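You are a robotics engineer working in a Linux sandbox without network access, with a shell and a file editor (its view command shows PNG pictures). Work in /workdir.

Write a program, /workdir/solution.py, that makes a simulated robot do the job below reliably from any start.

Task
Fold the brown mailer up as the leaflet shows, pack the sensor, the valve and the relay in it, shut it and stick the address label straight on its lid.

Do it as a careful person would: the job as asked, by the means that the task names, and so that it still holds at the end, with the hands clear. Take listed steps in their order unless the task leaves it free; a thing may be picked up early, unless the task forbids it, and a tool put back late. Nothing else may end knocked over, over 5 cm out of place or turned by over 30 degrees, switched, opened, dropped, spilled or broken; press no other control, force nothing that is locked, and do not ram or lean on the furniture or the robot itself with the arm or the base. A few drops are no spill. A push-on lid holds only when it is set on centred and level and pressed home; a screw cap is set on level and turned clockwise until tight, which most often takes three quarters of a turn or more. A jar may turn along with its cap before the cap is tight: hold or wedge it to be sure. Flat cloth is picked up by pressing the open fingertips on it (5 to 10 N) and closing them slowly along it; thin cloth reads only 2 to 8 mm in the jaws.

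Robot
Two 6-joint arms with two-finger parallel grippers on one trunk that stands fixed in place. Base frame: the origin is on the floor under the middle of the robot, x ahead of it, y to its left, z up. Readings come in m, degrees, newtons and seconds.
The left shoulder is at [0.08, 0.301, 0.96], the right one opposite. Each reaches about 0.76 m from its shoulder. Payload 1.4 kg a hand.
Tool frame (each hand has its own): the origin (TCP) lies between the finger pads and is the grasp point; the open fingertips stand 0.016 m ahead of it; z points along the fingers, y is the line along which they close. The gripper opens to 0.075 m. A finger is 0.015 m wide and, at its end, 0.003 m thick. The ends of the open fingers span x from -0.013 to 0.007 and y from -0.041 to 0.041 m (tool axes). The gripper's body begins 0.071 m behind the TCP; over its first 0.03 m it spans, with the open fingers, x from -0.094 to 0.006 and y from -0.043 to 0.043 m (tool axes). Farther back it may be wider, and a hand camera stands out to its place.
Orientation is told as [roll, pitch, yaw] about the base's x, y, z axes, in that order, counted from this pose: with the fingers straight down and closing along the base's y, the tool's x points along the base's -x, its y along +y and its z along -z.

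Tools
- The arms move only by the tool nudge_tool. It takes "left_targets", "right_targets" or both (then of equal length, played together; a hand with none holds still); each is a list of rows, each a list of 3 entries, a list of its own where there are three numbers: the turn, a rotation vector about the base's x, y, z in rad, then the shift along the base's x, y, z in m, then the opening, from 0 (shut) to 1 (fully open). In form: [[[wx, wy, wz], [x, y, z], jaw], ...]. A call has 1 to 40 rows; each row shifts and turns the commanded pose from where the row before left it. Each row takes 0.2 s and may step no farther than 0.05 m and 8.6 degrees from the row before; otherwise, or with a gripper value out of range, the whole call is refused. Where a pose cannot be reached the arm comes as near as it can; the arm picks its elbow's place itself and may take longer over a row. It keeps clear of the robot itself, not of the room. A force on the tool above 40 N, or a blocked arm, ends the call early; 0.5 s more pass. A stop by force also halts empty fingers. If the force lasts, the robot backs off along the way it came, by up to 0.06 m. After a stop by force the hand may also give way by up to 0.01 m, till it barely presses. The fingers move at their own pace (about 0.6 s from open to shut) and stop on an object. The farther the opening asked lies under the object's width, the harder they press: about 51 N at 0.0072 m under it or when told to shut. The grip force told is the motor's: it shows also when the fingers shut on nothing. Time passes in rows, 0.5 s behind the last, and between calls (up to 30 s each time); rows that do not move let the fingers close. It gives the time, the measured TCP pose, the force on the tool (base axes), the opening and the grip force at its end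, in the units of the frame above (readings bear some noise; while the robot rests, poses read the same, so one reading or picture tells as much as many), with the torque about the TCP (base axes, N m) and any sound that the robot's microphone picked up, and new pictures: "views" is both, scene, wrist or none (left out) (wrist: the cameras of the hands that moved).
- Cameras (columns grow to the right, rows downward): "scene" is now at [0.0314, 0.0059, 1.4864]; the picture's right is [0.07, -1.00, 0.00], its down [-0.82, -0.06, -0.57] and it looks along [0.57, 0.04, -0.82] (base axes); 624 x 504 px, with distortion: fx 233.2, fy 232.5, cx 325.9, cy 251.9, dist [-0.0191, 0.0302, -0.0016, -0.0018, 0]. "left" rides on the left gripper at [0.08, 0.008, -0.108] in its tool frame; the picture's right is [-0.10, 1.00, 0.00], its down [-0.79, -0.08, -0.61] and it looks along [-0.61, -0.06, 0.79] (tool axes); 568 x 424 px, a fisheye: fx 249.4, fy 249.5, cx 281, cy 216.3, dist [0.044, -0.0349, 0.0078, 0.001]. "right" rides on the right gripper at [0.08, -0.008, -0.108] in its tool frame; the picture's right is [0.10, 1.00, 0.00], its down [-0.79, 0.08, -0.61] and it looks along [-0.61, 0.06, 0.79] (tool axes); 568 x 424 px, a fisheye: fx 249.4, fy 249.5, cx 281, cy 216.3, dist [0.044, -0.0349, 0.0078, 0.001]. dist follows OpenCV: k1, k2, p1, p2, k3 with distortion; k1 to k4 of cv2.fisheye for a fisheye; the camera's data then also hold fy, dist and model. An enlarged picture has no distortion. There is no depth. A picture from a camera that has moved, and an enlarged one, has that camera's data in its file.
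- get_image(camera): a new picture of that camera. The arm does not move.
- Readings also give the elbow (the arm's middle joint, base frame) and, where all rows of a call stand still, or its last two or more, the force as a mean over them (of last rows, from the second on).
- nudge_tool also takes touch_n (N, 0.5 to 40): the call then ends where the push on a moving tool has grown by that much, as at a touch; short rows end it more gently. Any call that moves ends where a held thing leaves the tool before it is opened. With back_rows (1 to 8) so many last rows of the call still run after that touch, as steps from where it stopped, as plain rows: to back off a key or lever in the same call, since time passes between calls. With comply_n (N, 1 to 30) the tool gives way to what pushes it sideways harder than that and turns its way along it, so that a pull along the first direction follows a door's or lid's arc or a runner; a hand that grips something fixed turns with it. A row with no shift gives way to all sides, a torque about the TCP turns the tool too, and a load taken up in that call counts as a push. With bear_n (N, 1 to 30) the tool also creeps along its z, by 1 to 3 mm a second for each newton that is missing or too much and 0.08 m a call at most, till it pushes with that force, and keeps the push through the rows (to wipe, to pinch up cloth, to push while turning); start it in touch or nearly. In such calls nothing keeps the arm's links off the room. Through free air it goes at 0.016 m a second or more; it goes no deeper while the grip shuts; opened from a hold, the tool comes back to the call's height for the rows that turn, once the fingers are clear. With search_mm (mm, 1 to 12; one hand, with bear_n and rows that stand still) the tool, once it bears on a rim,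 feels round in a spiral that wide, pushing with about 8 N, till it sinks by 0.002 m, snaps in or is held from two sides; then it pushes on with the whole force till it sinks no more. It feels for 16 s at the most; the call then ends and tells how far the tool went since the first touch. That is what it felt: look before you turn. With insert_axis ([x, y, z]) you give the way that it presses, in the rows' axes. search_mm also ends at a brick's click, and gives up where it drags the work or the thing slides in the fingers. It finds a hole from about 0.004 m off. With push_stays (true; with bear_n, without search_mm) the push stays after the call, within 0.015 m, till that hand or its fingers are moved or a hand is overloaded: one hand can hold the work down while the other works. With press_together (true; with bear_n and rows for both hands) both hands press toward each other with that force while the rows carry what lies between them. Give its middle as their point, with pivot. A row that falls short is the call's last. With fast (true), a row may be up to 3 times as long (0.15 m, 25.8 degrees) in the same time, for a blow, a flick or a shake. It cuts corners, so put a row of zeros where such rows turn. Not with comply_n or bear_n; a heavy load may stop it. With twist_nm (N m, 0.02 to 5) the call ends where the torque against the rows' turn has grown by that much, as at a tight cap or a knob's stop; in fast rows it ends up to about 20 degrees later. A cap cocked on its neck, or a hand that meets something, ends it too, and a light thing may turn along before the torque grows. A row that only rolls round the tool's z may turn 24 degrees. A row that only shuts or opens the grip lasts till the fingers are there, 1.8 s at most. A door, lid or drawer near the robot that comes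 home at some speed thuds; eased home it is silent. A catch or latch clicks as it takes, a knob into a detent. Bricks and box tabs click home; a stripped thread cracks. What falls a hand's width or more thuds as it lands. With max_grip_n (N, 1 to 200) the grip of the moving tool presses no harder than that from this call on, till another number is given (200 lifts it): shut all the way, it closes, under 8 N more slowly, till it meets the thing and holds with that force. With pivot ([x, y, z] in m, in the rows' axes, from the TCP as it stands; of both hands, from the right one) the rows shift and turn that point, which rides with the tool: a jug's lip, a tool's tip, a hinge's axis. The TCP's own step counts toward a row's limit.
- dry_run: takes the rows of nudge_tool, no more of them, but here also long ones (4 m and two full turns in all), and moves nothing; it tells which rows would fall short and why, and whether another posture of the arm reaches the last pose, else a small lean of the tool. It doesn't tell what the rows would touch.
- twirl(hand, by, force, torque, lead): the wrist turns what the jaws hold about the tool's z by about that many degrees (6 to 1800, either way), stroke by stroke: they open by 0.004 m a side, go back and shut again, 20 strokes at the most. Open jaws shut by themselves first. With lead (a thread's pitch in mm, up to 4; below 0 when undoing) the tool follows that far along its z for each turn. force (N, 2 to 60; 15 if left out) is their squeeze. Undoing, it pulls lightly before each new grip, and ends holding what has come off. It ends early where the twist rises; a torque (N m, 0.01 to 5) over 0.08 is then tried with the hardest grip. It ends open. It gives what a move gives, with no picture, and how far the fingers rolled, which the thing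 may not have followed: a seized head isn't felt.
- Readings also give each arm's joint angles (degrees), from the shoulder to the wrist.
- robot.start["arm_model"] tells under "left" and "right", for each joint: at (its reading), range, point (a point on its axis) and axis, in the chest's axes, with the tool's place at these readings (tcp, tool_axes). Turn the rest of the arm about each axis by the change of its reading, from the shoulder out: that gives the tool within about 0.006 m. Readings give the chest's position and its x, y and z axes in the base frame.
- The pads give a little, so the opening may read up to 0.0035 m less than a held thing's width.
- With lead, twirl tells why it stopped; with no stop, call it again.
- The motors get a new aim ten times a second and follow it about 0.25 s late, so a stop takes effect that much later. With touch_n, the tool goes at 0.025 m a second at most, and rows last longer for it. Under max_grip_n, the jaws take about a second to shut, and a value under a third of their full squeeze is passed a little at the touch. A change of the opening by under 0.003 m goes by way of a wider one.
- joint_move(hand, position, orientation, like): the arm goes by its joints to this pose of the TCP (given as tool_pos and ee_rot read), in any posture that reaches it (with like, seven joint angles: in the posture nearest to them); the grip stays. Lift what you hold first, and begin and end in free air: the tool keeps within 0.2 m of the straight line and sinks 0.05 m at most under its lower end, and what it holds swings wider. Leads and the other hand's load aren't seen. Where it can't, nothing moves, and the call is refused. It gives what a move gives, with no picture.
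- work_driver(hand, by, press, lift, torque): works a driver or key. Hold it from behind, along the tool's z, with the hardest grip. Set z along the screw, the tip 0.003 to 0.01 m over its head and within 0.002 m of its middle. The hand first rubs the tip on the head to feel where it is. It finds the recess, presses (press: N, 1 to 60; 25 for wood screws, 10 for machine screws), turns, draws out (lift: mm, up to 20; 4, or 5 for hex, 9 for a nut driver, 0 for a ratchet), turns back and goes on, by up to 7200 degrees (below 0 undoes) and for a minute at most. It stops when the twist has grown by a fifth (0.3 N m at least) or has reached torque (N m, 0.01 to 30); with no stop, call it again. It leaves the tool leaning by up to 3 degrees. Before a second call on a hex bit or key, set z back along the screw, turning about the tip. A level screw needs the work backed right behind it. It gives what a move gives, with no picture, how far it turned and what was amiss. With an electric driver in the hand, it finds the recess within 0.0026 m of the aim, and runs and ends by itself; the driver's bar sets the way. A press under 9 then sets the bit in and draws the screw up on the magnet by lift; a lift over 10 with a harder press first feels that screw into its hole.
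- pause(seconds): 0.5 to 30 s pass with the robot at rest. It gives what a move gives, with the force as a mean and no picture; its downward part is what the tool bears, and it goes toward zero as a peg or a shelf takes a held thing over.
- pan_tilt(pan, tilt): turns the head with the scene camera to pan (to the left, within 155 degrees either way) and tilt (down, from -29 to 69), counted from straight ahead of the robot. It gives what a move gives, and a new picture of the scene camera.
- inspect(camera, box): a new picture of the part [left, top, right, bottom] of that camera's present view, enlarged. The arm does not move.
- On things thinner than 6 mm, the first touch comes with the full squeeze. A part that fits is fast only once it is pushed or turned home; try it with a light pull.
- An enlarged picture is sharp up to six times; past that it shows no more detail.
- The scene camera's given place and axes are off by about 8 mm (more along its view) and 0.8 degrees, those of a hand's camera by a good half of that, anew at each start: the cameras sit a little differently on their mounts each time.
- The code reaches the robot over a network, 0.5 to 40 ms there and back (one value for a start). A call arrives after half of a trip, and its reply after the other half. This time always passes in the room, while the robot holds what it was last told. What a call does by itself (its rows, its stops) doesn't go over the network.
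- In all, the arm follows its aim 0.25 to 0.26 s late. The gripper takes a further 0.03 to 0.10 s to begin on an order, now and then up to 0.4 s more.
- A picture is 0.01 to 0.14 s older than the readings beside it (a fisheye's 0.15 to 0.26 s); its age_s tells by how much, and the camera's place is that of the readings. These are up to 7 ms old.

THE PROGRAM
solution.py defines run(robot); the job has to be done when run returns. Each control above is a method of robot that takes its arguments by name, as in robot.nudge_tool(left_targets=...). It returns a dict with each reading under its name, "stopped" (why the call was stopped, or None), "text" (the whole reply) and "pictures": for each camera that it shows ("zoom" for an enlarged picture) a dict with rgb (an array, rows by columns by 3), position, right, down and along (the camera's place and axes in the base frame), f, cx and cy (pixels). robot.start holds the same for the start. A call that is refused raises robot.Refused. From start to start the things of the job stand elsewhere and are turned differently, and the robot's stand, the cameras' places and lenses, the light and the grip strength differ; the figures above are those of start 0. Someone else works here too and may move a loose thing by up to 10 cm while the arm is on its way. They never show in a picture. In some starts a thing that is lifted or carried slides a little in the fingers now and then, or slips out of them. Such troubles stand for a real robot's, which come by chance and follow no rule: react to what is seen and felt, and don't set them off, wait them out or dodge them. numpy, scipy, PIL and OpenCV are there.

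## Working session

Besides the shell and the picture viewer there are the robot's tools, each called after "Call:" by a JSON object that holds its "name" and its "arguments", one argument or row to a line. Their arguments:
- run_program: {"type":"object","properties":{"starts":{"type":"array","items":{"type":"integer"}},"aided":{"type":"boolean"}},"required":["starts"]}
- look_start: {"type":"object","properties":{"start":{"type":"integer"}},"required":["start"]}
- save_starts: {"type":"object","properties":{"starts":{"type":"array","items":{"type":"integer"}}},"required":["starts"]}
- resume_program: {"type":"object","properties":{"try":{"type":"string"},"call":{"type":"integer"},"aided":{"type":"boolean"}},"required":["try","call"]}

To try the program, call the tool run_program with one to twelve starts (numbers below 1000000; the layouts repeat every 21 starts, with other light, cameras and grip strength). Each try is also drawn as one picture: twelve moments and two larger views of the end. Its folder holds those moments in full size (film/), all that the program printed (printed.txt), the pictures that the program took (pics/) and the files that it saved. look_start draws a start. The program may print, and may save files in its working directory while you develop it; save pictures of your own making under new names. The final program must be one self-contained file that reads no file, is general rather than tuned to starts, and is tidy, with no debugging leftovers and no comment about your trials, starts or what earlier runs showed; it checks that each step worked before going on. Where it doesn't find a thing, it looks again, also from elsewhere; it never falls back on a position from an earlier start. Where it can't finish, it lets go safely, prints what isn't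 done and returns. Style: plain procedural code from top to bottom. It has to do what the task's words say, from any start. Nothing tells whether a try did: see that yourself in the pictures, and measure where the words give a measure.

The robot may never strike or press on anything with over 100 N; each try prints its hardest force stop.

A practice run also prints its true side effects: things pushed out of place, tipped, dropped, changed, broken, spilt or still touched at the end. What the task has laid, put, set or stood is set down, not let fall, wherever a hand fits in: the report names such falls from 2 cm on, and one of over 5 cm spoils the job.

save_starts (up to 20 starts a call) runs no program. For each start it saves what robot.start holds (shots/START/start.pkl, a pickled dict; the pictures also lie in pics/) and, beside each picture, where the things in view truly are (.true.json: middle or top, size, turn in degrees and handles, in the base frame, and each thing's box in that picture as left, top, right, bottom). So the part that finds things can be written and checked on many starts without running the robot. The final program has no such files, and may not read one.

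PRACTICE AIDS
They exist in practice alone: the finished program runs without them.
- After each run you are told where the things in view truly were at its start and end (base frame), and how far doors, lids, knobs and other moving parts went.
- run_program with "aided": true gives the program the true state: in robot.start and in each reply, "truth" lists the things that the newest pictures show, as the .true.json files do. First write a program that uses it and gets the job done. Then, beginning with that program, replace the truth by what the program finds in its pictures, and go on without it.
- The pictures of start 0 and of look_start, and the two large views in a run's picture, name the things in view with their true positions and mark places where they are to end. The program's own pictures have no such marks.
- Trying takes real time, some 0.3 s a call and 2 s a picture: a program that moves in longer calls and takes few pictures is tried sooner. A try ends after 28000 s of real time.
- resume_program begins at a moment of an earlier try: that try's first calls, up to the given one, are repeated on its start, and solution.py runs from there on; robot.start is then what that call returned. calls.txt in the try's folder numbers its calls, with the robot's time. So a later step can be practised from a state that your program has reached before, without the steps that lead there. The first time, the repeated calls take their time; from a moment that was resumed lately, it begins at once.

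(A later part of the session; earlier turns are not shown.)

View /workdir/scratch/m.png

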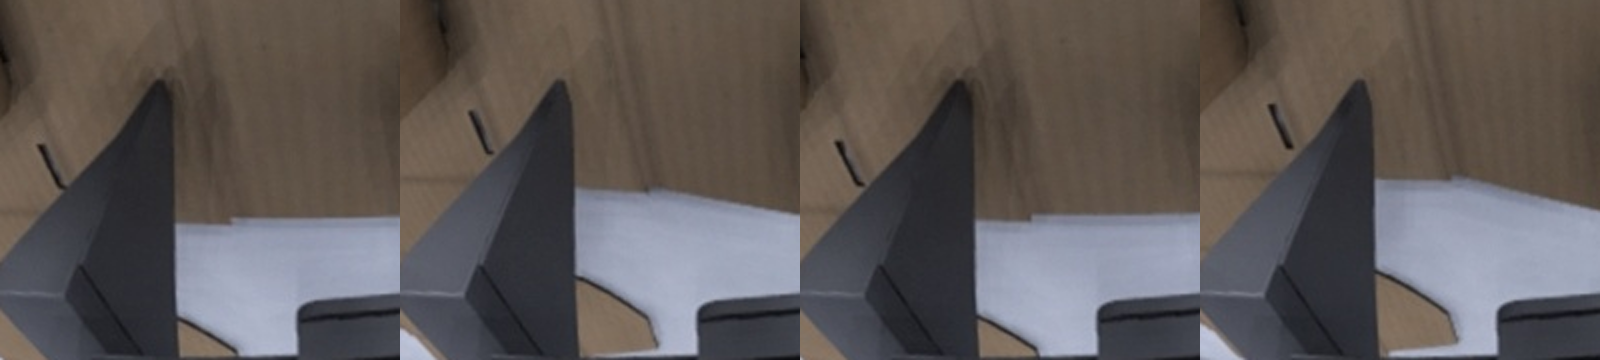

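```bash
cd /workdir; ls; ls src dev; wc -l src/*.py; cat src/a_base.py src/b_model.py
```

```text
__pycache__
dev
pics
runs
scratch
shots
solution.py
src
start0
dev:
L.py
body.py
cal1.py
cal2.py
core0.py
core1.py
core2.py
dbg.py
e1.py
e10.py
e11.py
e12.py
e13.py
e14.py
e15.py
e16.py
e17.py
e18.py
e2.py
e3.py
e4.py
e5.py
e6.py
e7.py
e8.py
e9.py
fit1.py
go.py
go2.py
guard.py
handview.py
kin.py
mk.sh
mont.py
o.py
rect.py
replay.py
sur.py
t1.py
t2.py
tops.py

src:
a_base.py
b_model.py
c_see.py
d_move.py
e_find.py
f_fold.py
  114 src/a_base.py
   97 src/b_model.py
  167 src/c_see.py
  178 src/d_move.py
  176 src/e_find.py
  279 src/f_fold.py
 1011 total
import re

import numpy as np
import cv2
from scipy.optimize import least_squares
from scipy.spatial.transform import Rotation

# Lengths are in mm, angles in degrees, forces in N. A pose is a 4 x 4 matrix.

TABLE = 740.0
SIDE = {'left': 1, 'right': -1}
S = {}


# ---------------------------------------------------------------- geometry

def sin(a):
    return np.sin(np.radians(a))


def cos(a):
    return np.cos(np.radians(a))


def unit(v):
    v = np.asarray(v, float)
    return v / (np.linalg.norm(v, axis=-1, keepdims=True) + 1e-12)


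def shift(*p):
    T = np.eye(4)
    T[:3, 3] = np.ravel(p)
    return T


def turn(axis, angle, about=(0, 0, 0)):
    """The pose that turns by angle round the axis through a point."""
    T = np.eye(4)
    T[:3, :3] = cv2.Rodrigues(unit(axis) * np.radians(angle))[0]
    T[:3, 3] = about - T[:3, :3] @ about
    return T


def twist(v):
    """The pose made of a shift v[:3] and a rotation vector v[3:]."""
    return shift(v[:3]) @ turn(v[3:], np.linalg.norm(v[3:]))


def rotvec(T):
    return np.degrees(Rotation.from_matrix(T[:3, :3]).as_rotvec())


def inv(T):
    return np.linalg.inv(T)


def at(T, p):
    return np.asarray(p, float) @ T[:3, :3].T + T[:3, 3]


def flat_pose(x, y, yaw, z=TABLE):
    return shift(x, y, z) @ turn(Z, yaw)


def heading(T):
    return np.degrees(np.arctan2(T[1, 0], T[0, 0]))


def wrap(a, period=360):
    return (a + period / 2) % period - period / 2


X, Y, Z = np.eye(3)
DOWN = np.diag([-1.0, 1, -1, 1])


# ---------------------------------------------------------------- the arms' joints

def chain(h, q):
    """A point on each joint's axis, the axes, and the tool's pose."""
    s = SIDE[h]
    base = shift(60, 300 * s, 960) @ turn(Z, -s * q[0])
    upper = base @ shift(20, 0, 0) @ turn(Y, q[1])
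    fore = upper @ shift(0, 0, 264) @ turn(Y, q[2] - 90)
    wrist = fore @ shift(245, 0, 60) @ turn(Y, q[3] - 90)
    hand = wrist @ shift(0, 0, -74) @ turn(X, s * (q[4] - 90)) @ turn(Z, s * q[5]) @ DOWN
    points = np.array([T[:3, 3] for T in (base, upper, fore, wrist, hand, hand)])
    axes = np.array([-s * Z, base[:3, 1], base[:3, 1], base[:3, 1], s * wrist[:3, 0], -s * hand[:3, 2]])
    return points, axes, hand @ shift(44, 0, 166.3)


def forward(h, q):
    return chain(h, q)[2]


def joints_for(h, T):
    s = SIDE[h]
    w = at(T, [-44, 0, -166.3]) - [60, 300 * s, 960]
    yaw = np.degrees(np.arctan2(w[1], w[0]))
    pitch, roll, spin = Rotation.from_matrix((turn(Z, -yaw) @ T @ DOWN)[:3, :3]).as_euler('YXZ', degrees=True)
    v = np.array([np.hypot(w[0], w[1]) - 20 + 74 * sin(pitch), w[2] + 74 * cos(pitch)])
    fore = np.hypot(245, 60)
    bend = np.degrees(np.arccos(np.clip((v @ v - 264 ** 2 - fore ** 2) / (2 * 264 * fore), -1, 1)))
    q2 = np.degrees(np.arctan2(v[0], v[1]) - np.arctan2(fore * sin(bend), 264 + fore * cos(bend)))
    q3 = bend + np.degrees(np.arctan2(60, 245))
    return np.array([-s * yaw, q2, q3, pitch + 180 - q2 - q3, s * roll + 90, s * spin])


def read_pose(h, reply):
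    T = shift(1000 * np.array(reply[h + '_tool_pos']))
    T[:3, :3] = Rotation.from_euler('xyz', reply[h + '_ee_rot'], degrees=True).as_matrix()
    return T @ DOWN


# ---------------------------------------------------------------- the mailer
# Its own axes: the origin is under the middle of the floor, x runs along the front wall, y toward the lid.

CARD = 3.0


def mirrored(half):
    return half + [(-x, y) for x, y in half[::-1]]


def make_panels():
    """For each panel: its parent, a point of its crease, the crease's direction, and its outline in the flat blank."""
    notch = [(11 * cos(a), -124 + 11 * sin(a)) for a in (0, 25, 50, 75)]
    ear = [(90, 62.5), (141, 62.5), (144, 66), (144, 107), (120, 120.5), (90, 120.5)]
    wing = [(82.7, 126), (95, 128), (108, 136), (123, 153), (138, 176), (138, 214.5), (82.7, 233)]
    panels = {
        'floor': (None, (0, 0), X, mirrored([(93, -59), (93, 59)])),
        'front': ('floor', (0, -59), -X, mirrored([(90, -59), (90, -124)] + notch)),
        'back': ('floor', (0, 59), X, mirrored([(90, 59), (90, 124)])),
        'lid': ('back', (0, 124), X, mirrored([(82.7, 124), (82.7, 239)])),
        'tuck': ('lid', (0, 239), X, mirrored([(77.5, 239), (77.5, 281), (72, 294), (60, 299)]))}
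    for s, n in ((-1, 'L'), (1, 'R')):
        for name, parent, x, outline in (
                ('front ear', 'front', 90, [(x, -y) for x, y in ear]),
                ('back ear', 'back', 90, ear),
                ('wing', 'lid', 82.7, wing),
                ('outer', 'floor', 93, [(93, -59), (99, -60.5), (158.5, -60.5), (158.5, 60.5), (99, 60.5), (93, 59)]),
                ('top', 'outer' + n, 158.5, [(158.5, -56.5), (165, -56.5), (165, 56.5), (158.5, 56.5)]),
                ('inner', 'top' + n, 165, [(165, -56.5), (227.7, -53.7), (227.7, -43), (230.5, -43), (230.5, -20),
                                          (227.7, -20), (227.7, 20), (230.5, 20), (230.5, 43), (227.7, 43),
                                          (227.7, 53.7), (165, 56.5)])):
            panels[name + n] = (parent, (s * x, 0), -s * Y, [(s * x, y) for x, y in outline])
    return panels


PANELS = make_panels()


def panel_poses(folds):
    """Where the folds take each panel of the flat blank."""
    poses = {None: np.eye(4)}
    for name, (parent, point, axis, _) in PANELS.items():
        poses[name] = poses[parent] @ turn(axis, folds.get(name, 0), np.array([*point, CARD / 2]))
    return poses


def make_rims():
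    """Points along the outline of both faces of each panel, with the outline's direction."""
    rims = {}
    for name, (_, _, _, outline) in PANELS.items():
        corners = np.array(outline, float)
        points, ways = [], []
        for a, b in zip(corners, np.roll(corners, -1, 0)):
            n = int(np.linalg.norm(b - a) / 4) + 1
            points += [a + (b - a) * k / n for k in range(n)]
            ways += [unit(b - a) * (k > 0) for k in range(n)]
        rims[name] = (np.array([[(*p, z) for p in points] for z in (0, CARD)]), np.array([(*w, 0) for w in ways]))
    return rims


def make_lines():
    """The dark lines on the inner face (creases, cuts and slots): their panel, the folds that spoil them, and points."""
    lines = [('floor', ['front'], (-85, -59), (85, -59)), ('floor', ['back'], (-85, 59), (85, 59)),
             ('back', ['lid'], (-78, 124), (78, 124)), ('lid', ['tuck'], (-73, 239), (73, 239))]
    for s, n in ((-1, 'L'), (1, 'R')):
        lines.append(('lid', ['wing' + n], (82.7 * s, 132), (82.7 * s, 228)))
        for t, wall in ((-1, 'front'), (1, 'back')):
            lines += [('floor', ['outer' + n], (86.7 * s, 22 * t), (86.7 * s, 41 * t)),
                      (wall, [wall + ' ear' + n], (90 * s, 67 * t), (90 * s, 117 * t)),
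                      ('floor', [wall, wall + ' ear' + n, 'outer' + n], (100 * s, 61.5 * t), (138 * s, 61.5 * t))]
    return [(panel, spoil, np.linspace((*a, CARD), (*b, CARD), int(np.hypot(*np.subtract(a, b)) / 4)))
            for panel, spoil, a, b in lines]


def make_flat():
    """The flat blank as a picture of panel numbers, 1 mm a pixel, with its origin at (250, 150)."""
    flat = np.zeros((470, 500), np.float32)
    for i, (_, _, _, outline) in enumerate(PANELS.values()):
        cv2.fillPoly(flat, [np.round(np.add(outline, (250, 150))).astype(np.int32)], i + 1)
    return flat


RIMS, LINES, FLAT = make_rims(), make_lines(), make_flat()


def hidden(points, eye, poses):
    """Which points a panel hides from the eye; all in the mailer's axes."""
    covered = np.zeros(len(points), bool)
    for i, name in enumerate(PANELS):
        T = shift(0, 0, -CARD / 2) @ inv(poses[name])
        p, e = at(T, points), at(T, eye)
        crossing = p + (e - p) * (p[:, 2:] / (p[:, 2:] - e[2] + 1e-9))
        u, v = np.clip(crossing[:, :2] + (250, 150), 0, (499, 469)).round().astype(int).T
        covered |= (p[:, 2] * e[2] < 0) & (abs(p[:, 2]) > 2.5) & (FLAT[v, u] == i + 1)
    return covered
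```

```bash
cd /workdir; cat src/d_move.py src/f_fold.py
```

```text
# ---------------------------------------------------------------- moving the arms

LOW = np.array([-148, -88, 15, -88, 2, -118.0])
HIGH = np.array([173, 118, 175, 88, 178, 118.0])
STIFFNESS = np.radians([80, 80, 80, 10, 10, 10]) * 1000  # N mm a degree
FRICTION = np.array([0.35, 1.15, 0.9, 0.85, 0.65, 0.62])  # degrees by which a joint trails its command
TIP = np.array([0, 0, 16.0])
OPEN = 75.0


class Failed(Exception):
    """A step did not work."""


def call(name, **arguments):
    reply = getattr(S['robot'], name)(**arguments)
    if 'left_tool_pos' in reply:
        S['reply'] = reply
    return reply


def begin(robot):
    S.update(robot=robot, reply=robot.start, box=np.eye(4), folds={}, scene=np.eye(4))
    for h in SIDE:
        T = read_pose(h, robot.start)
        S[h] = dict(command=T, q=joints_for(h, T), lead=np.zeros(6), offsets=np.zeros(6), local=np.zeros(6),
                    trim=np.zeros(6), jaw=OPEN, way=way(T), mount=MOUNT[h])


def read_joints(h):
    return joints_for(h, read_pose(h, S['reply']))


def tool_pose(h):
    """Where the hand truly is."""
    return twist_at(forward(h, read_joints(h) + S[h]['offsets']), S[h]['local'])


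def twist_at(T, v):
    """A tool pose shifted by v[:3] and turned by v[3:] about its tip, in base axes."""
    return shift(v[:3]) @ turn(v[3:], np.linalg.norm(v[3:]), at(T, TIP)) @ T


def gap(h):
    return 1000 * S['reply'][h + '_finger_gap']


def way(pose, point=TIP, force=(0, 0, 0), jaw=None, free=False):
    """A pose to pass, with the force that the tool's point is to push with; a free one is reached joint by joint."""
    return dict(pose=pose, point=np.array(point, float), force=np.array(force, float), jaw=jaw, free=free)


def aim(place, fingers, closing, point=TIP, force=(0, 0, 0), frame=None, **more):
    """The way that puts a point of the tool at a place; everything is given in the mailer's axes or another frame."""
    frame = S['box'] if frame is None else frame
    z = unit(fingers)
    y = unit(closing - z * (z @ closing))
    T = np.eye(4)
    T[:3, :3] = np.column_stack([np.cross(y, z), y, z])
    return way(frame @ shift(place) @ T @ shift(-np.array(point)), point, frame[:3, :3] @ force, **more)


def shifted(w, by=(0, 0, 0), force=None, frame=None, **more):
    """The same way, moved along the mailer's axes or with another force."""
    R = (S['box'] if frame is None else frame)[:3, :3]
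    return {**w, 'pose': shift(R @ by) @ w['pose'], 'force': w['force'] if force is None else R @ force,
            'jaw': None, 'free': False, **more}


def margin(h, pose):
    """By how many degrees the joints stay inside their ranges."""
    q = joints_for(h, pose) - S[h]['offsets']
    return min((q - LOW).min(), (HIGH - q).min(), q[2] - 20)


def between(h, a, b, step):
    """The ways of single rows from a to b."""
    start, end = at(a['pose'], b['point']), at(b['pose'], b['point'])
    spin = rotvec(b['pose'] @ inv(a['pose']))
    qa, qb = joints_for(h, a['pose']), joints_for(h, b['pose'])
    angle = np.linalg.norm(qb - qa) if b['free'] else np.linalg.norm(spin)
    n = int(max(np.linalg.norm(end - start) / step, angle / min(7.5, 0.6 * step),
                np.linalg.norm(b['force'] - a['force']) / 2.5)) + 1
    ways = []
    for t in np.arange(1, n + 1) / n:
        pose = (forward(h, qa + t * (qb - qa)) if b['free'] else
                shift(t * (end - start)) @ turn(spin, t * np.linalg.norm(spin), start) @ a['pose'])
        ways.append({**b, 'pose': pose, 'force': a['force'] + t * (b['force'] - a['force'])})
    return ways


def command_for(h, w):
    """The command that brings the soft, rubbing joints to a way."""
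    arm = S[h]
    q = joints_for(h, twist_at(w['pose'], arm['trim'] - arm['local'])) - arm['offsets']
    arm['lead'] = np.clip(arm['lead'] + 8 * (q - arm['q']), -FRICTION, FRICTION)
    arm['q'], arm['way'] = q, w
    points, axes, T = chain(h, q)
    load = np.cross(axes, at(T, w['point']) - points) @ w['force'] / STIFFNESS
    return forward(h, np.clip(q + arm['lead'] + load, LOW + 0.5, HIGH - 0.5))


def move(step=30, rest=0, options=None, **ways):
    """Takes one or both hands along their ways, by about step mm a row; two hands keep in time way by way."""
    goals = []
    for i in range(max(map(len, ways.values()))):
        paths = {h: between(h, S[h]['way'], w[i], step) if i < len(w) else [S[h]['way']] for h, w in ways.items()}
        n = max(map(len, paths.values()))
        for k in range(n):
            goals.append({})
            for h, path in paths.items():
                w = path[-(-(k + 1) * len(path) // n) - 1]
                S[h]['jaw'] = S[h]['jaw'] if w['jaw'] is None else w['jaw']
                goals[-1][h] = command_for(h, w), S[h]['jaw']
    return play(goals + goals[-1:] * rest, options or {})


def play(goals, options):
    """Sends the hands through commanded poses and openings, and returns all that the robot said."""
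    said = ''
    while goals:
        rows, reached = {h: [] for h in goals[0]}, []
        command = {h: S[h]['command'] for h in rows}
        for i, goal in enumerate(goals):
            steps = {h: np.r_[(T - command[h])[:3, 3], rotvec(T @ inv(command[h]))] for h, (T, _) in goal.items()}
            parts = int(max(max(np.linalg.norm(v[:3]) / 49, np.linalg.norm(v[3:]) / 8.5) for v in steps.values())) + 1
            if len(reached) + parts > 40:
                break
            for _ in range(parts):
                for h, v in steps.items():
                    rows[h].append([list(np.radians(v[3:] / parts)), list(v[:3] / parts / 1000), goal[h][1] / OPEN])
                    command[h] = shift(v[:3] / parts) @ turn(v[3:], np.linalg.norm(v[3:]) / parts, command[h][:3, 3]) @ command[h]
                reached.append((i, dict(command)))
        reply = call('nudge_tool', **{h + '_targets': r for h, r in rows.items()}, **options)
        said += reply['text']
        cut = re.search(r'(?:stopped in|as the arm can:) row (\d+)', reply['text'])
        done, command = reached[int(cut[1]) - 1 if cut else -1]
        for h in rows:
            S[h]['command'] = read_pose(h, reply) if reply['stopped'] else command[h]
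        if reply['stopped'] and 'held thing left' not in reply['stopped'] or 'out of reach' in reply['text']:
            raise Failed('a move ended short: ' + (reply['stopped'] or re.search('out of reach.*', reply['text'])[0]))
        goals = goals[done + 1:]
    return said


def miss(h):
    """How far the tool's point is from its way, in the mailer's axes."""
    w = S[h]['way']
    return S['box'][:3, :3].T @ (at(tool_pose(h), w['point']) - at(w['pose'], w['point']))


def where(h, point=None):
    """The place of a point of the tool in the mailer's axes."""
    return at(inv(S['box']) @ tool_pose(h), S[h]['way']['point'] if point is None else point)


def settle(h, axes=(1, 1, 1), close=0.8, tries=3):
    """Corrects the command till the hand is on its way along the given axes of the mailer."""
    for _ in range(tries):
        off = S['box'][:3, :3] @ (miss(h) * axes)
        tilt = rotvec(tool_pose(h) @ inv(S[h]['way']['pose']))
        if np.linalg.norm(off) < close:
            return
        S[h]['trim'] = np.clip(S[h]['trim'] - 0.7 * np.r_[off, tilt], -25, 25)
        move(**{h: [S[h]['way']]})


def travel(**ways):
    """Takes hands through free air."""
    for h in ways:
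        S[h]['trim'] = np.zeros(6)
    move(step=45, **{h: [{**w, 'free': True} for w in path] for h, path in ways.items()})


def parked(h):
    return way(shift(270, 400 * SIDE[h], 960) @ DOWN, jaw=OPEN)


# ---------------------------------------------------------------- creasing the flat blank

OTHER = {'left': 'right', 'right': 'left'}
LETTER = {'left': 'L', 'right': 'R'}


def park():
    travel(**{h: [parked(h)] for h in SIDE})


def lift(height=70, **jaws):
    """Takes the load off the named hands, sets their jaws, and raises them."""
    ways = {h: shifted(S[h]['way'], force=np.zeros(3)) for h in jaws}
    move(**{h: [w] + [{**w, 'jaw': jaws[h]}] * (3 if abs(jaws[h] - S[h]['jaw']) > 3 else 0) + [shifted(w, height * Z)]
            for h, w in ways.items()})


def slide(goal):
    """Drags the blank toward a pose with the shut fingers of both hands, turning it by 60 degrees at the most."""
    start = S['box'] @ shift(0, 35, 0)
    path = (goal @ shift(0, 35, 0) - start)[:3, 3]
    spin = np.clip(wrap(heading(goal) - heading(start)), -60, 60)

    def pressing(h, t, down, drag=0):
        s = SIDE[h]
        places = [start[:3, 3] + u * path + at(turn(Z, (u - 0.5) * spin), [0, 100 * s, CARD + 1]) for u in (t, t + 0.01)]
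        radial = (places[0] - [60, 300 * s, 0]) * [1, 1, 0]
        fingers = unit(radial) * np.clip((np.linalg.norm(radial) - 380) / 250, 0, 0.7) - Z
        return aim(places[0], fingers, at(turn(Z, (t - 0.5) * spin), Y), frame=np.eye(4), jaw=0,
                   force=down * (drag * unit(places[1] - places[0]) - Z))

    travel(**{h: [shifted(pressing(h, 0, 0), 90 * Z, jaw=0), shifted(pressing(h, 0, 0), 20 * Z)] for h in SIDE})
    move(step=8, **{h: [pressing(h, 0, 0), pressing(h, 0, 7)] for h in SIDE})
    move(step=15, rest=1, **{h: [pressing(h, t, 7, 0.55) for t in np.linspace(0, 1, 6)] for h in SIDE})
    lift(left=0, right=0)
    S['box'] = shift(path) @ start @ turn(Z, spin) @ shift(0, -35, 0)
    park()
    look(moved=25, half=330)


def crease(h, hinge, out, closing, length, force, slant):
    """A flap that hand h folds: a point of its hinge, the way to its free edge, the force that it takes there,
    and how the fingers slant along the hinge."""
    return dict(h=h, hinge=np.array([*hinge, CARD / 2]), out=out, closing=closing, length=length, force=force, slant=slant)


def on_flap(c, angle, inset=0, push=0, turning=0, drop=0, lean=4.5, jaw=OPEN):
    """The way that puts the outer finger's pad under a flap at an angle, pushing toward its hinge and round it."""
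    out = c['out']
    along, normal = out * cos(angle) + Z * sin(angle), Z * cos(angle) - out * sin(angle)
    place = c['hinge'] + (c['length'] - inset) * along - CARD / 2 * normal - drop * Z
    slant = c['slant'] * (1 + 0.75 * np.clip((angle - 10) / 50, 0, 1))
    sign = out @ c['closing']
    return aim(place, -out * sin(lean) - Z * cos(lean) + slant, sign * (out * cos(lean) - Z * sin(lean)),
               [5 * slant.any(), sign * jaw / 2, 16], turning * normal - push * along, jaw=jaw)


def pin(h, x, y, lean, ahead=0):
    """The way of shut fingers that hold the card down."""
    return aim([x, y, CARD + 1], [SIDE[h] * sin(lean), ahead, -cos(lean)], -X, force=-17 * Z, jaw=0)


def idle(w, up=0, **more):
    """The same way without its force, and higher."""
    return shifted(w, up * Z, np.zeros(3), **more)


def pinned(h, hold, ways, step=8):
    """Moves hand h, while the other one holds the card down and leans against its push."""
    leaning = [{**hold, 'force': hold['force'] + w['force'] * [-0.7, -0.7, 0]} for w in ways]
    return move(step=step, **{h: ways, OTHER[h]: leaning})


def set_down(h, w, hold, jaw=0, height=80):
    """Brings hand h close over its way w, and the other one to its hold, which it comes to with that opening."""
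    g = OTHER[h]
    travel(**{h: [idle(w, height, jaw=w['jaw']), idle(w, 25)], g: [idle(hold, height, jaw=jaw), idle(hold, 30)]})
    before = S['box']
    look(h)
    w, hold = ({**v, 'pose': S['box'] @ inv(before) @ v['pose']} for v in (w, hold))
    move(step=6, **{h: [idle(w, 8)], g: [idle(hold)] + [idle(hold, jaw=0)] * (3 if jaw else 0) + [hold]})
    settle(h, close=1.2)
    return hold


def catch_edge(c, hold, top, push):
    """Lifts a flat flap by the friction of one pad on its edge, far enough for it to stay off the table."""
    h, force = c['h'], c['force']
    for attempt in range(4):
        start = on_flap(c, 0, -6)
        pinned(h, hold, [start, shifted(start, force=-5 * Z), on_flap(c, 0, -6, 1, -3), on_flap(c, 0, 0, 3, -3),
                         on_flap(c, 0, 0, push, -5)], 4)
        debug('in', miss(h))
        pinned(h, hold, [on_flap(c, 0, 0, push, -1), on_flap(c, 0.3 * top, 0, push, 0.7 * force),
                         on_flap(c, 0.6 * top, 0, push, force), on_flap(c, top, 0, push, force)], 7)
        caught = -miss(h) @ c['out'] < 22
        debug('catch', caught, miss(h))
        pinned(h, hold, [on_flap(c, top), on_flap(c, 0.7 * top, -6), on_flap(c, 0.3 * top, -10)], 12)
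        if caught:
            return
    raise Failed('the edge of a flap slips off the finger')


def swept(c, angle, effort=1, jaw=24):
    """The way of the finger that takes a flap round: under its edge at first, then on its outer face."""
    t = np.clip((angle - 45) / 40, 0, 1)
    drop = min(12, c['length'] * sin(min(angle, 90)) - 1.5) * (1 - t)
    return on_flap(c, angle, 13 * t, effort * (3.5 - 2.8 * t), effort * c['force'] * (1 + 0.15 * t), drop, 18,
                   OPEN + t * (jaw - OPEN))


def sweep(c, rest, top):
    """The ways that take a flap from where it rests to an angle."""
    under = swept(c, rest, 0)
    ways = [shifted(under, 10 * c['out'], jaw=under['jaw']), shifted(under, force=-2.5 * c['out'])]
    ways += [swept(c, a) for a in np.linspace(rest + 12, min(top, 168), int((top - rest) / 13))]
    return ways + [on_flap(c, 178, 13, 0, 10, 0, 18, 24)] * (top == 180)


def let_go(c, top, bottom):
    return [swept(c, a, 0) for a in range(top, bottom - 1, -15)]


def crease_back_ear(h):
    s = SIDE[h]
    ear = crease(h, (-90 * s, 85), -s * X, -X, 54, 2.6, 0 * Y)
    hold = set_down(h, on_flap(ear, 0, -6), pin(OTHER[h], 40 * s, 85, 10, 0.3))
    catch_edge(ear, hold, 45, 7)
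    peek('caught', c=(0, 60, 20))
    pinned(h, hold, sweep(ear, 12, 180), 9)
    pinned(h, hold, let_go(ear, 160, 70), 14)
    lift(**{h: S[h]['jaw'], OTHER[h]: 0})
    S['folds']['back ear' + LETTER[h]] = 90


def wall_frame(wall, angle):
    """The mailer's axes, turned along with the front or the back wall."""
    t = 1 if wall == 'back' else -1
    return S['box'] @ turn(t * X, angle, np.array([0, 59 * t, CARD / 2]))


def start_front_crease():
    """Pins the front wall and tilts the rest of the blank up by an ear: the wall then stays off the table."""
    grasp, hold = aim([-90, 85, 25], -Z, -X), pin('right', 35, -73, 12)
    travel(left=[idle(grasp, 70, jaw=40)], right=[idle(hold, 90, jaw=0), idle(hold, 20)])
    move(step=10, left=[grasp], right=[idle(hold), hold])
    move(rest=2, left=[{**grasp, 'jaw': 0}])
    debug('pinch', gap('left'), miss('left'))

    def tilted(angle, force):
        T = wall_frame('front', -angle) @ inv(S['box'])
        return {**grasp, 'pose': T @ grasp['pose'], 'force': T[:3, 2] * force}

    move(step=12, left=[tilted(a, min(3.2, a / 4)) for a in (12, 24, 38)])
    debug('tilted', miss('left'))
    move(step=15, left=[tilted(24, 0), tilted(12, 0), tilted(6, 0), tilted(0, -1)],
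         right=[shifted(hold, force=-8 * Z), idle(hold), idle(hold, 10), idle(hold, 25)])
    lift(left=40, right=0)
    S['folds']['front'] = 12


def crease_front():
    wall = crease('left', (-38, -59), -Y, Y, 65, 4.5, 0.4 * X)
    rest = S['folds']['front']
    hold = set_down('left', sweep(wall, rest, 90)[0], pin('right', 15, -18, 50))
    pinned('left', hold, sweep(wall, rest, 90) + let_go(wall, 80, 35))
    far = pin('right', 22, 30, 50)
    move(step=10, right=[idle(hold), idle(hold, 15), idle(far, 15), idle(far), far])
    pinned('left', far, sweep(wall, 40, 180))
    debug('178', miss('left'))
    pinned('left', far, let_go(wall, 165, 60), 12)
    lift(left=S['left']['jaw'], right=0)
    S['folds'].update({'front': 86, 'front earL': -39, 'front earR': -39})


def crease_front_ear(h):
    """Pushes a front ear round till it lies on the wall, which the other hand holds."""
    s = SIDE[h]

    def behind(angle, force):
        along, normal = -s * X * cos(angle) + Y * sin(angle), s * X * sin(angle) + Y * cos(angle)
        return aim([-90 * s, -60, 38] + 40 * along - 7 * normal, [0.3 * s, 0.02, -1] + 0.3 * normal, -X, force=force * normal, jaw=0)

    rest = int(S['folds']['front ear' + LETTER[h]])
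    hold = aim([55 * s, -61, 40], [-0.45 * s, 0, -1], -s * Y, force=-12 * Z, jaw=0)
    hold = set_down(h, behind(rest - 30, 0), hold, jaw=40)
    pinned(h, hold, [behind(rest - 30, 0), behind(rest, 1)] + [behind(a, 3) for a in range(rest + 20, 165, 15)] + [behind(175, 6)], 9)
    debug('ear', miss(h)); peek('ear flat')
    pinned(h, hold, [behind(a, 0) for a in range(160, 59, -20)], 14)
    lift(**{h: 0, OTHER[h]: 30})
    S['folds']['front ear' + LETTER[h]] = 90


# ---------------------------------------------------------------- rolling the side walls

def rolling(h, angle, effort=1):
    """The way of the finger that takes a side flap up (to 90) and its inner wall over and down (to 270).

    The other finger comes down behind the outer wall.
    """
    out = -SIDE[h] * X

    def toward(a):
        return out * cos(a) + Z * sin(a)

    rise, over = min(angle, 90), max(angle - 90, 0)
    place = (93 * out + CARD / 2 * Z + 65.5 * toward(rise) + 6.5 * toward(rise + over / 2)
             + np.interp(angle, [30, 80, 150], [63, 48, 44]) * toward(angle) - CARD / 2 * toward(angle + 90))
    place = place - Z * np.interp(angle, [7, 15, 30, 70], [14, 16, 16, 0]) - 5 * Y
    lean = np.interp(angle, [150, 180, 225, 255], [30, 22, 8, 0])
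    jaw = np.interp(angle, [50, 135, 180, 200, 225, 250, 270], [0, 60, 58, 50, 40, 23, 9])
    force = (np.interp(angle, [85, 105, 200, 240], [2, 4.5, 4.5, 2]) * toward(angle + 90)
             - np.interp(angle, [30, 90, 130, 170], [1.5, 2, 1, 0]) * toward(angle))
    force = force if angle < 190 else force * Z
    return aim(place, -out * sin(lean) - Z * cos(lean) + np.interp(angle, [0, 60], [0.2, 0.5]) * Y,
               SIDE[h] * (out * cos(lean) - Z * sin(lean)),
               [0, -SIDE[h] * (jaw / 2 + np.interp(angle, [150, 210], [2.5, 0])), 16], effort * force, jaw=jaw)


def crease_side(h):
    """Lifts a side flap off the table and bends it over once, so that it stays in reach."""
    s = SIDE[h]
    flap = crease(h, (-93 * s, -5), -s * X, -X, 134.7, 1.8, 0 * Y)
    hold = set_down(h, on_flap(flap, 0, -6), pin(OTHER[h], 35 * s, 5, 15, 0.4))
    catch_edge(flap, hold, 36, 5)
    peek('caught')
    under = rolling(h, 9, 0)
    pinned(h, hold, [on_flap(flap, 25, -30), shifted(under, [-25 * s, 0, 40], jaw=0), shifted(under, -12 * s * X), under], 14)
    pinned(h, hold, [rolling(h, a) for a in range(20, 91, 10)], 12)
    debug('up', miss(h)); peek('up')
    pinned(h, hold, [rolling(h, a) for a in range(105, 196, 15)], 10)
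    debug('over', miss(h)); peek('over')
    pinned(h, hold, [rolling(h, a, 0) for a in range(180, 29, -15)], 18)
    lift(30, **{h: 0, OTHER[h]: 0})
    lift(**{h: 0, OTHER[h]: 0})
    S['folds'].update({'outer' + LETTER[h]: 43, 'top' + LETTER[h]: 25, 'inner' + LETTER[h]: 25})


def raise_back(h):
    """Stands the back wall up by its ear, which turns in a light grip, and returns the way that holds it so."""
    g = OTHER[h]

    def holding(angle, force, down=0):
        T = inv(S['box']) @ wall_frame('back', angle)
        lean = 5 + 0.44 * angle
        return aim(at(T, [-90 * SIDE[h], 95, 36]), [0, sin(lean), -cos(lean)], -X, [-3, 0, 4],
                   force * T[:3, :3] @ unit([0, -1, 1]) - down * Z, jaw=0)

    grasp, hold = holding(0, 0), pin(g, 35 * SIDE[h], -12, 10, 0.5)
    travel(**{h: [idle(grasp, 70, jaw=36)], g: [idle(hold, 130, jaw=0), idle(hold, 30)]})
    move(step=12, **{h: [idle(grasp)], g: [idle(hold), hold]})
    move(rest=3, options={'max_grip_n': 15}, **{h: [grasp]})
    debug('ear', gap(h), miss(h))
    for top in (30,60,85):
        pinned(h, hold, [holding(a, 6.5) for a in np.linspace(top-22, top, 3)])
        rep(h); peek('raised',c=(0,40,60))
    move(options={'max_grip_n': 200}, rest=2, **{h: [holding(85, 6.5)]})
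    held = holding(85, 0, 9)
    move(**{h: [held], g: [shifted(hold, force=-8 * Z)]})
    rep(h); peek('held',c=(0,40,60))
    lift(120, **{g: 0})
    rep(h); peek('alone',c=(0,40,60))
    S['folds']['back'] = 85
    return held


def roll_side(h, hold):
    start = rolling(h, 35, 0)
    travel(**{h: [idle(start, 120, jaw=0)]})
    pinned(h, hold, [start] + [rolling(h, a, np.clip((a - 60) / 120, 0.2, 1)) for a in range(50, 181, 13)], 14)
    debug('level', miss(h)); peek('level')
    pinned(h, hold, [rolling(h, a) for a in range(195, 241, 15)], 8)
    debug('down', miss(h), gap(h)); peek('down')
    said = pinned(h, hold, [rolling(h, a) for a in (250, 260, 270)] + [{**rolling(h, 270), 'jaw': 0}] * 3, 6)
    debug('shut', miss(h), gap(h), 'click' in said); peek('shut')
    lift(90, **{h: 36})
    S['folds'].update({name + LETTER[h]: 90 for name in ('outer', 'top', 'inner')})
```

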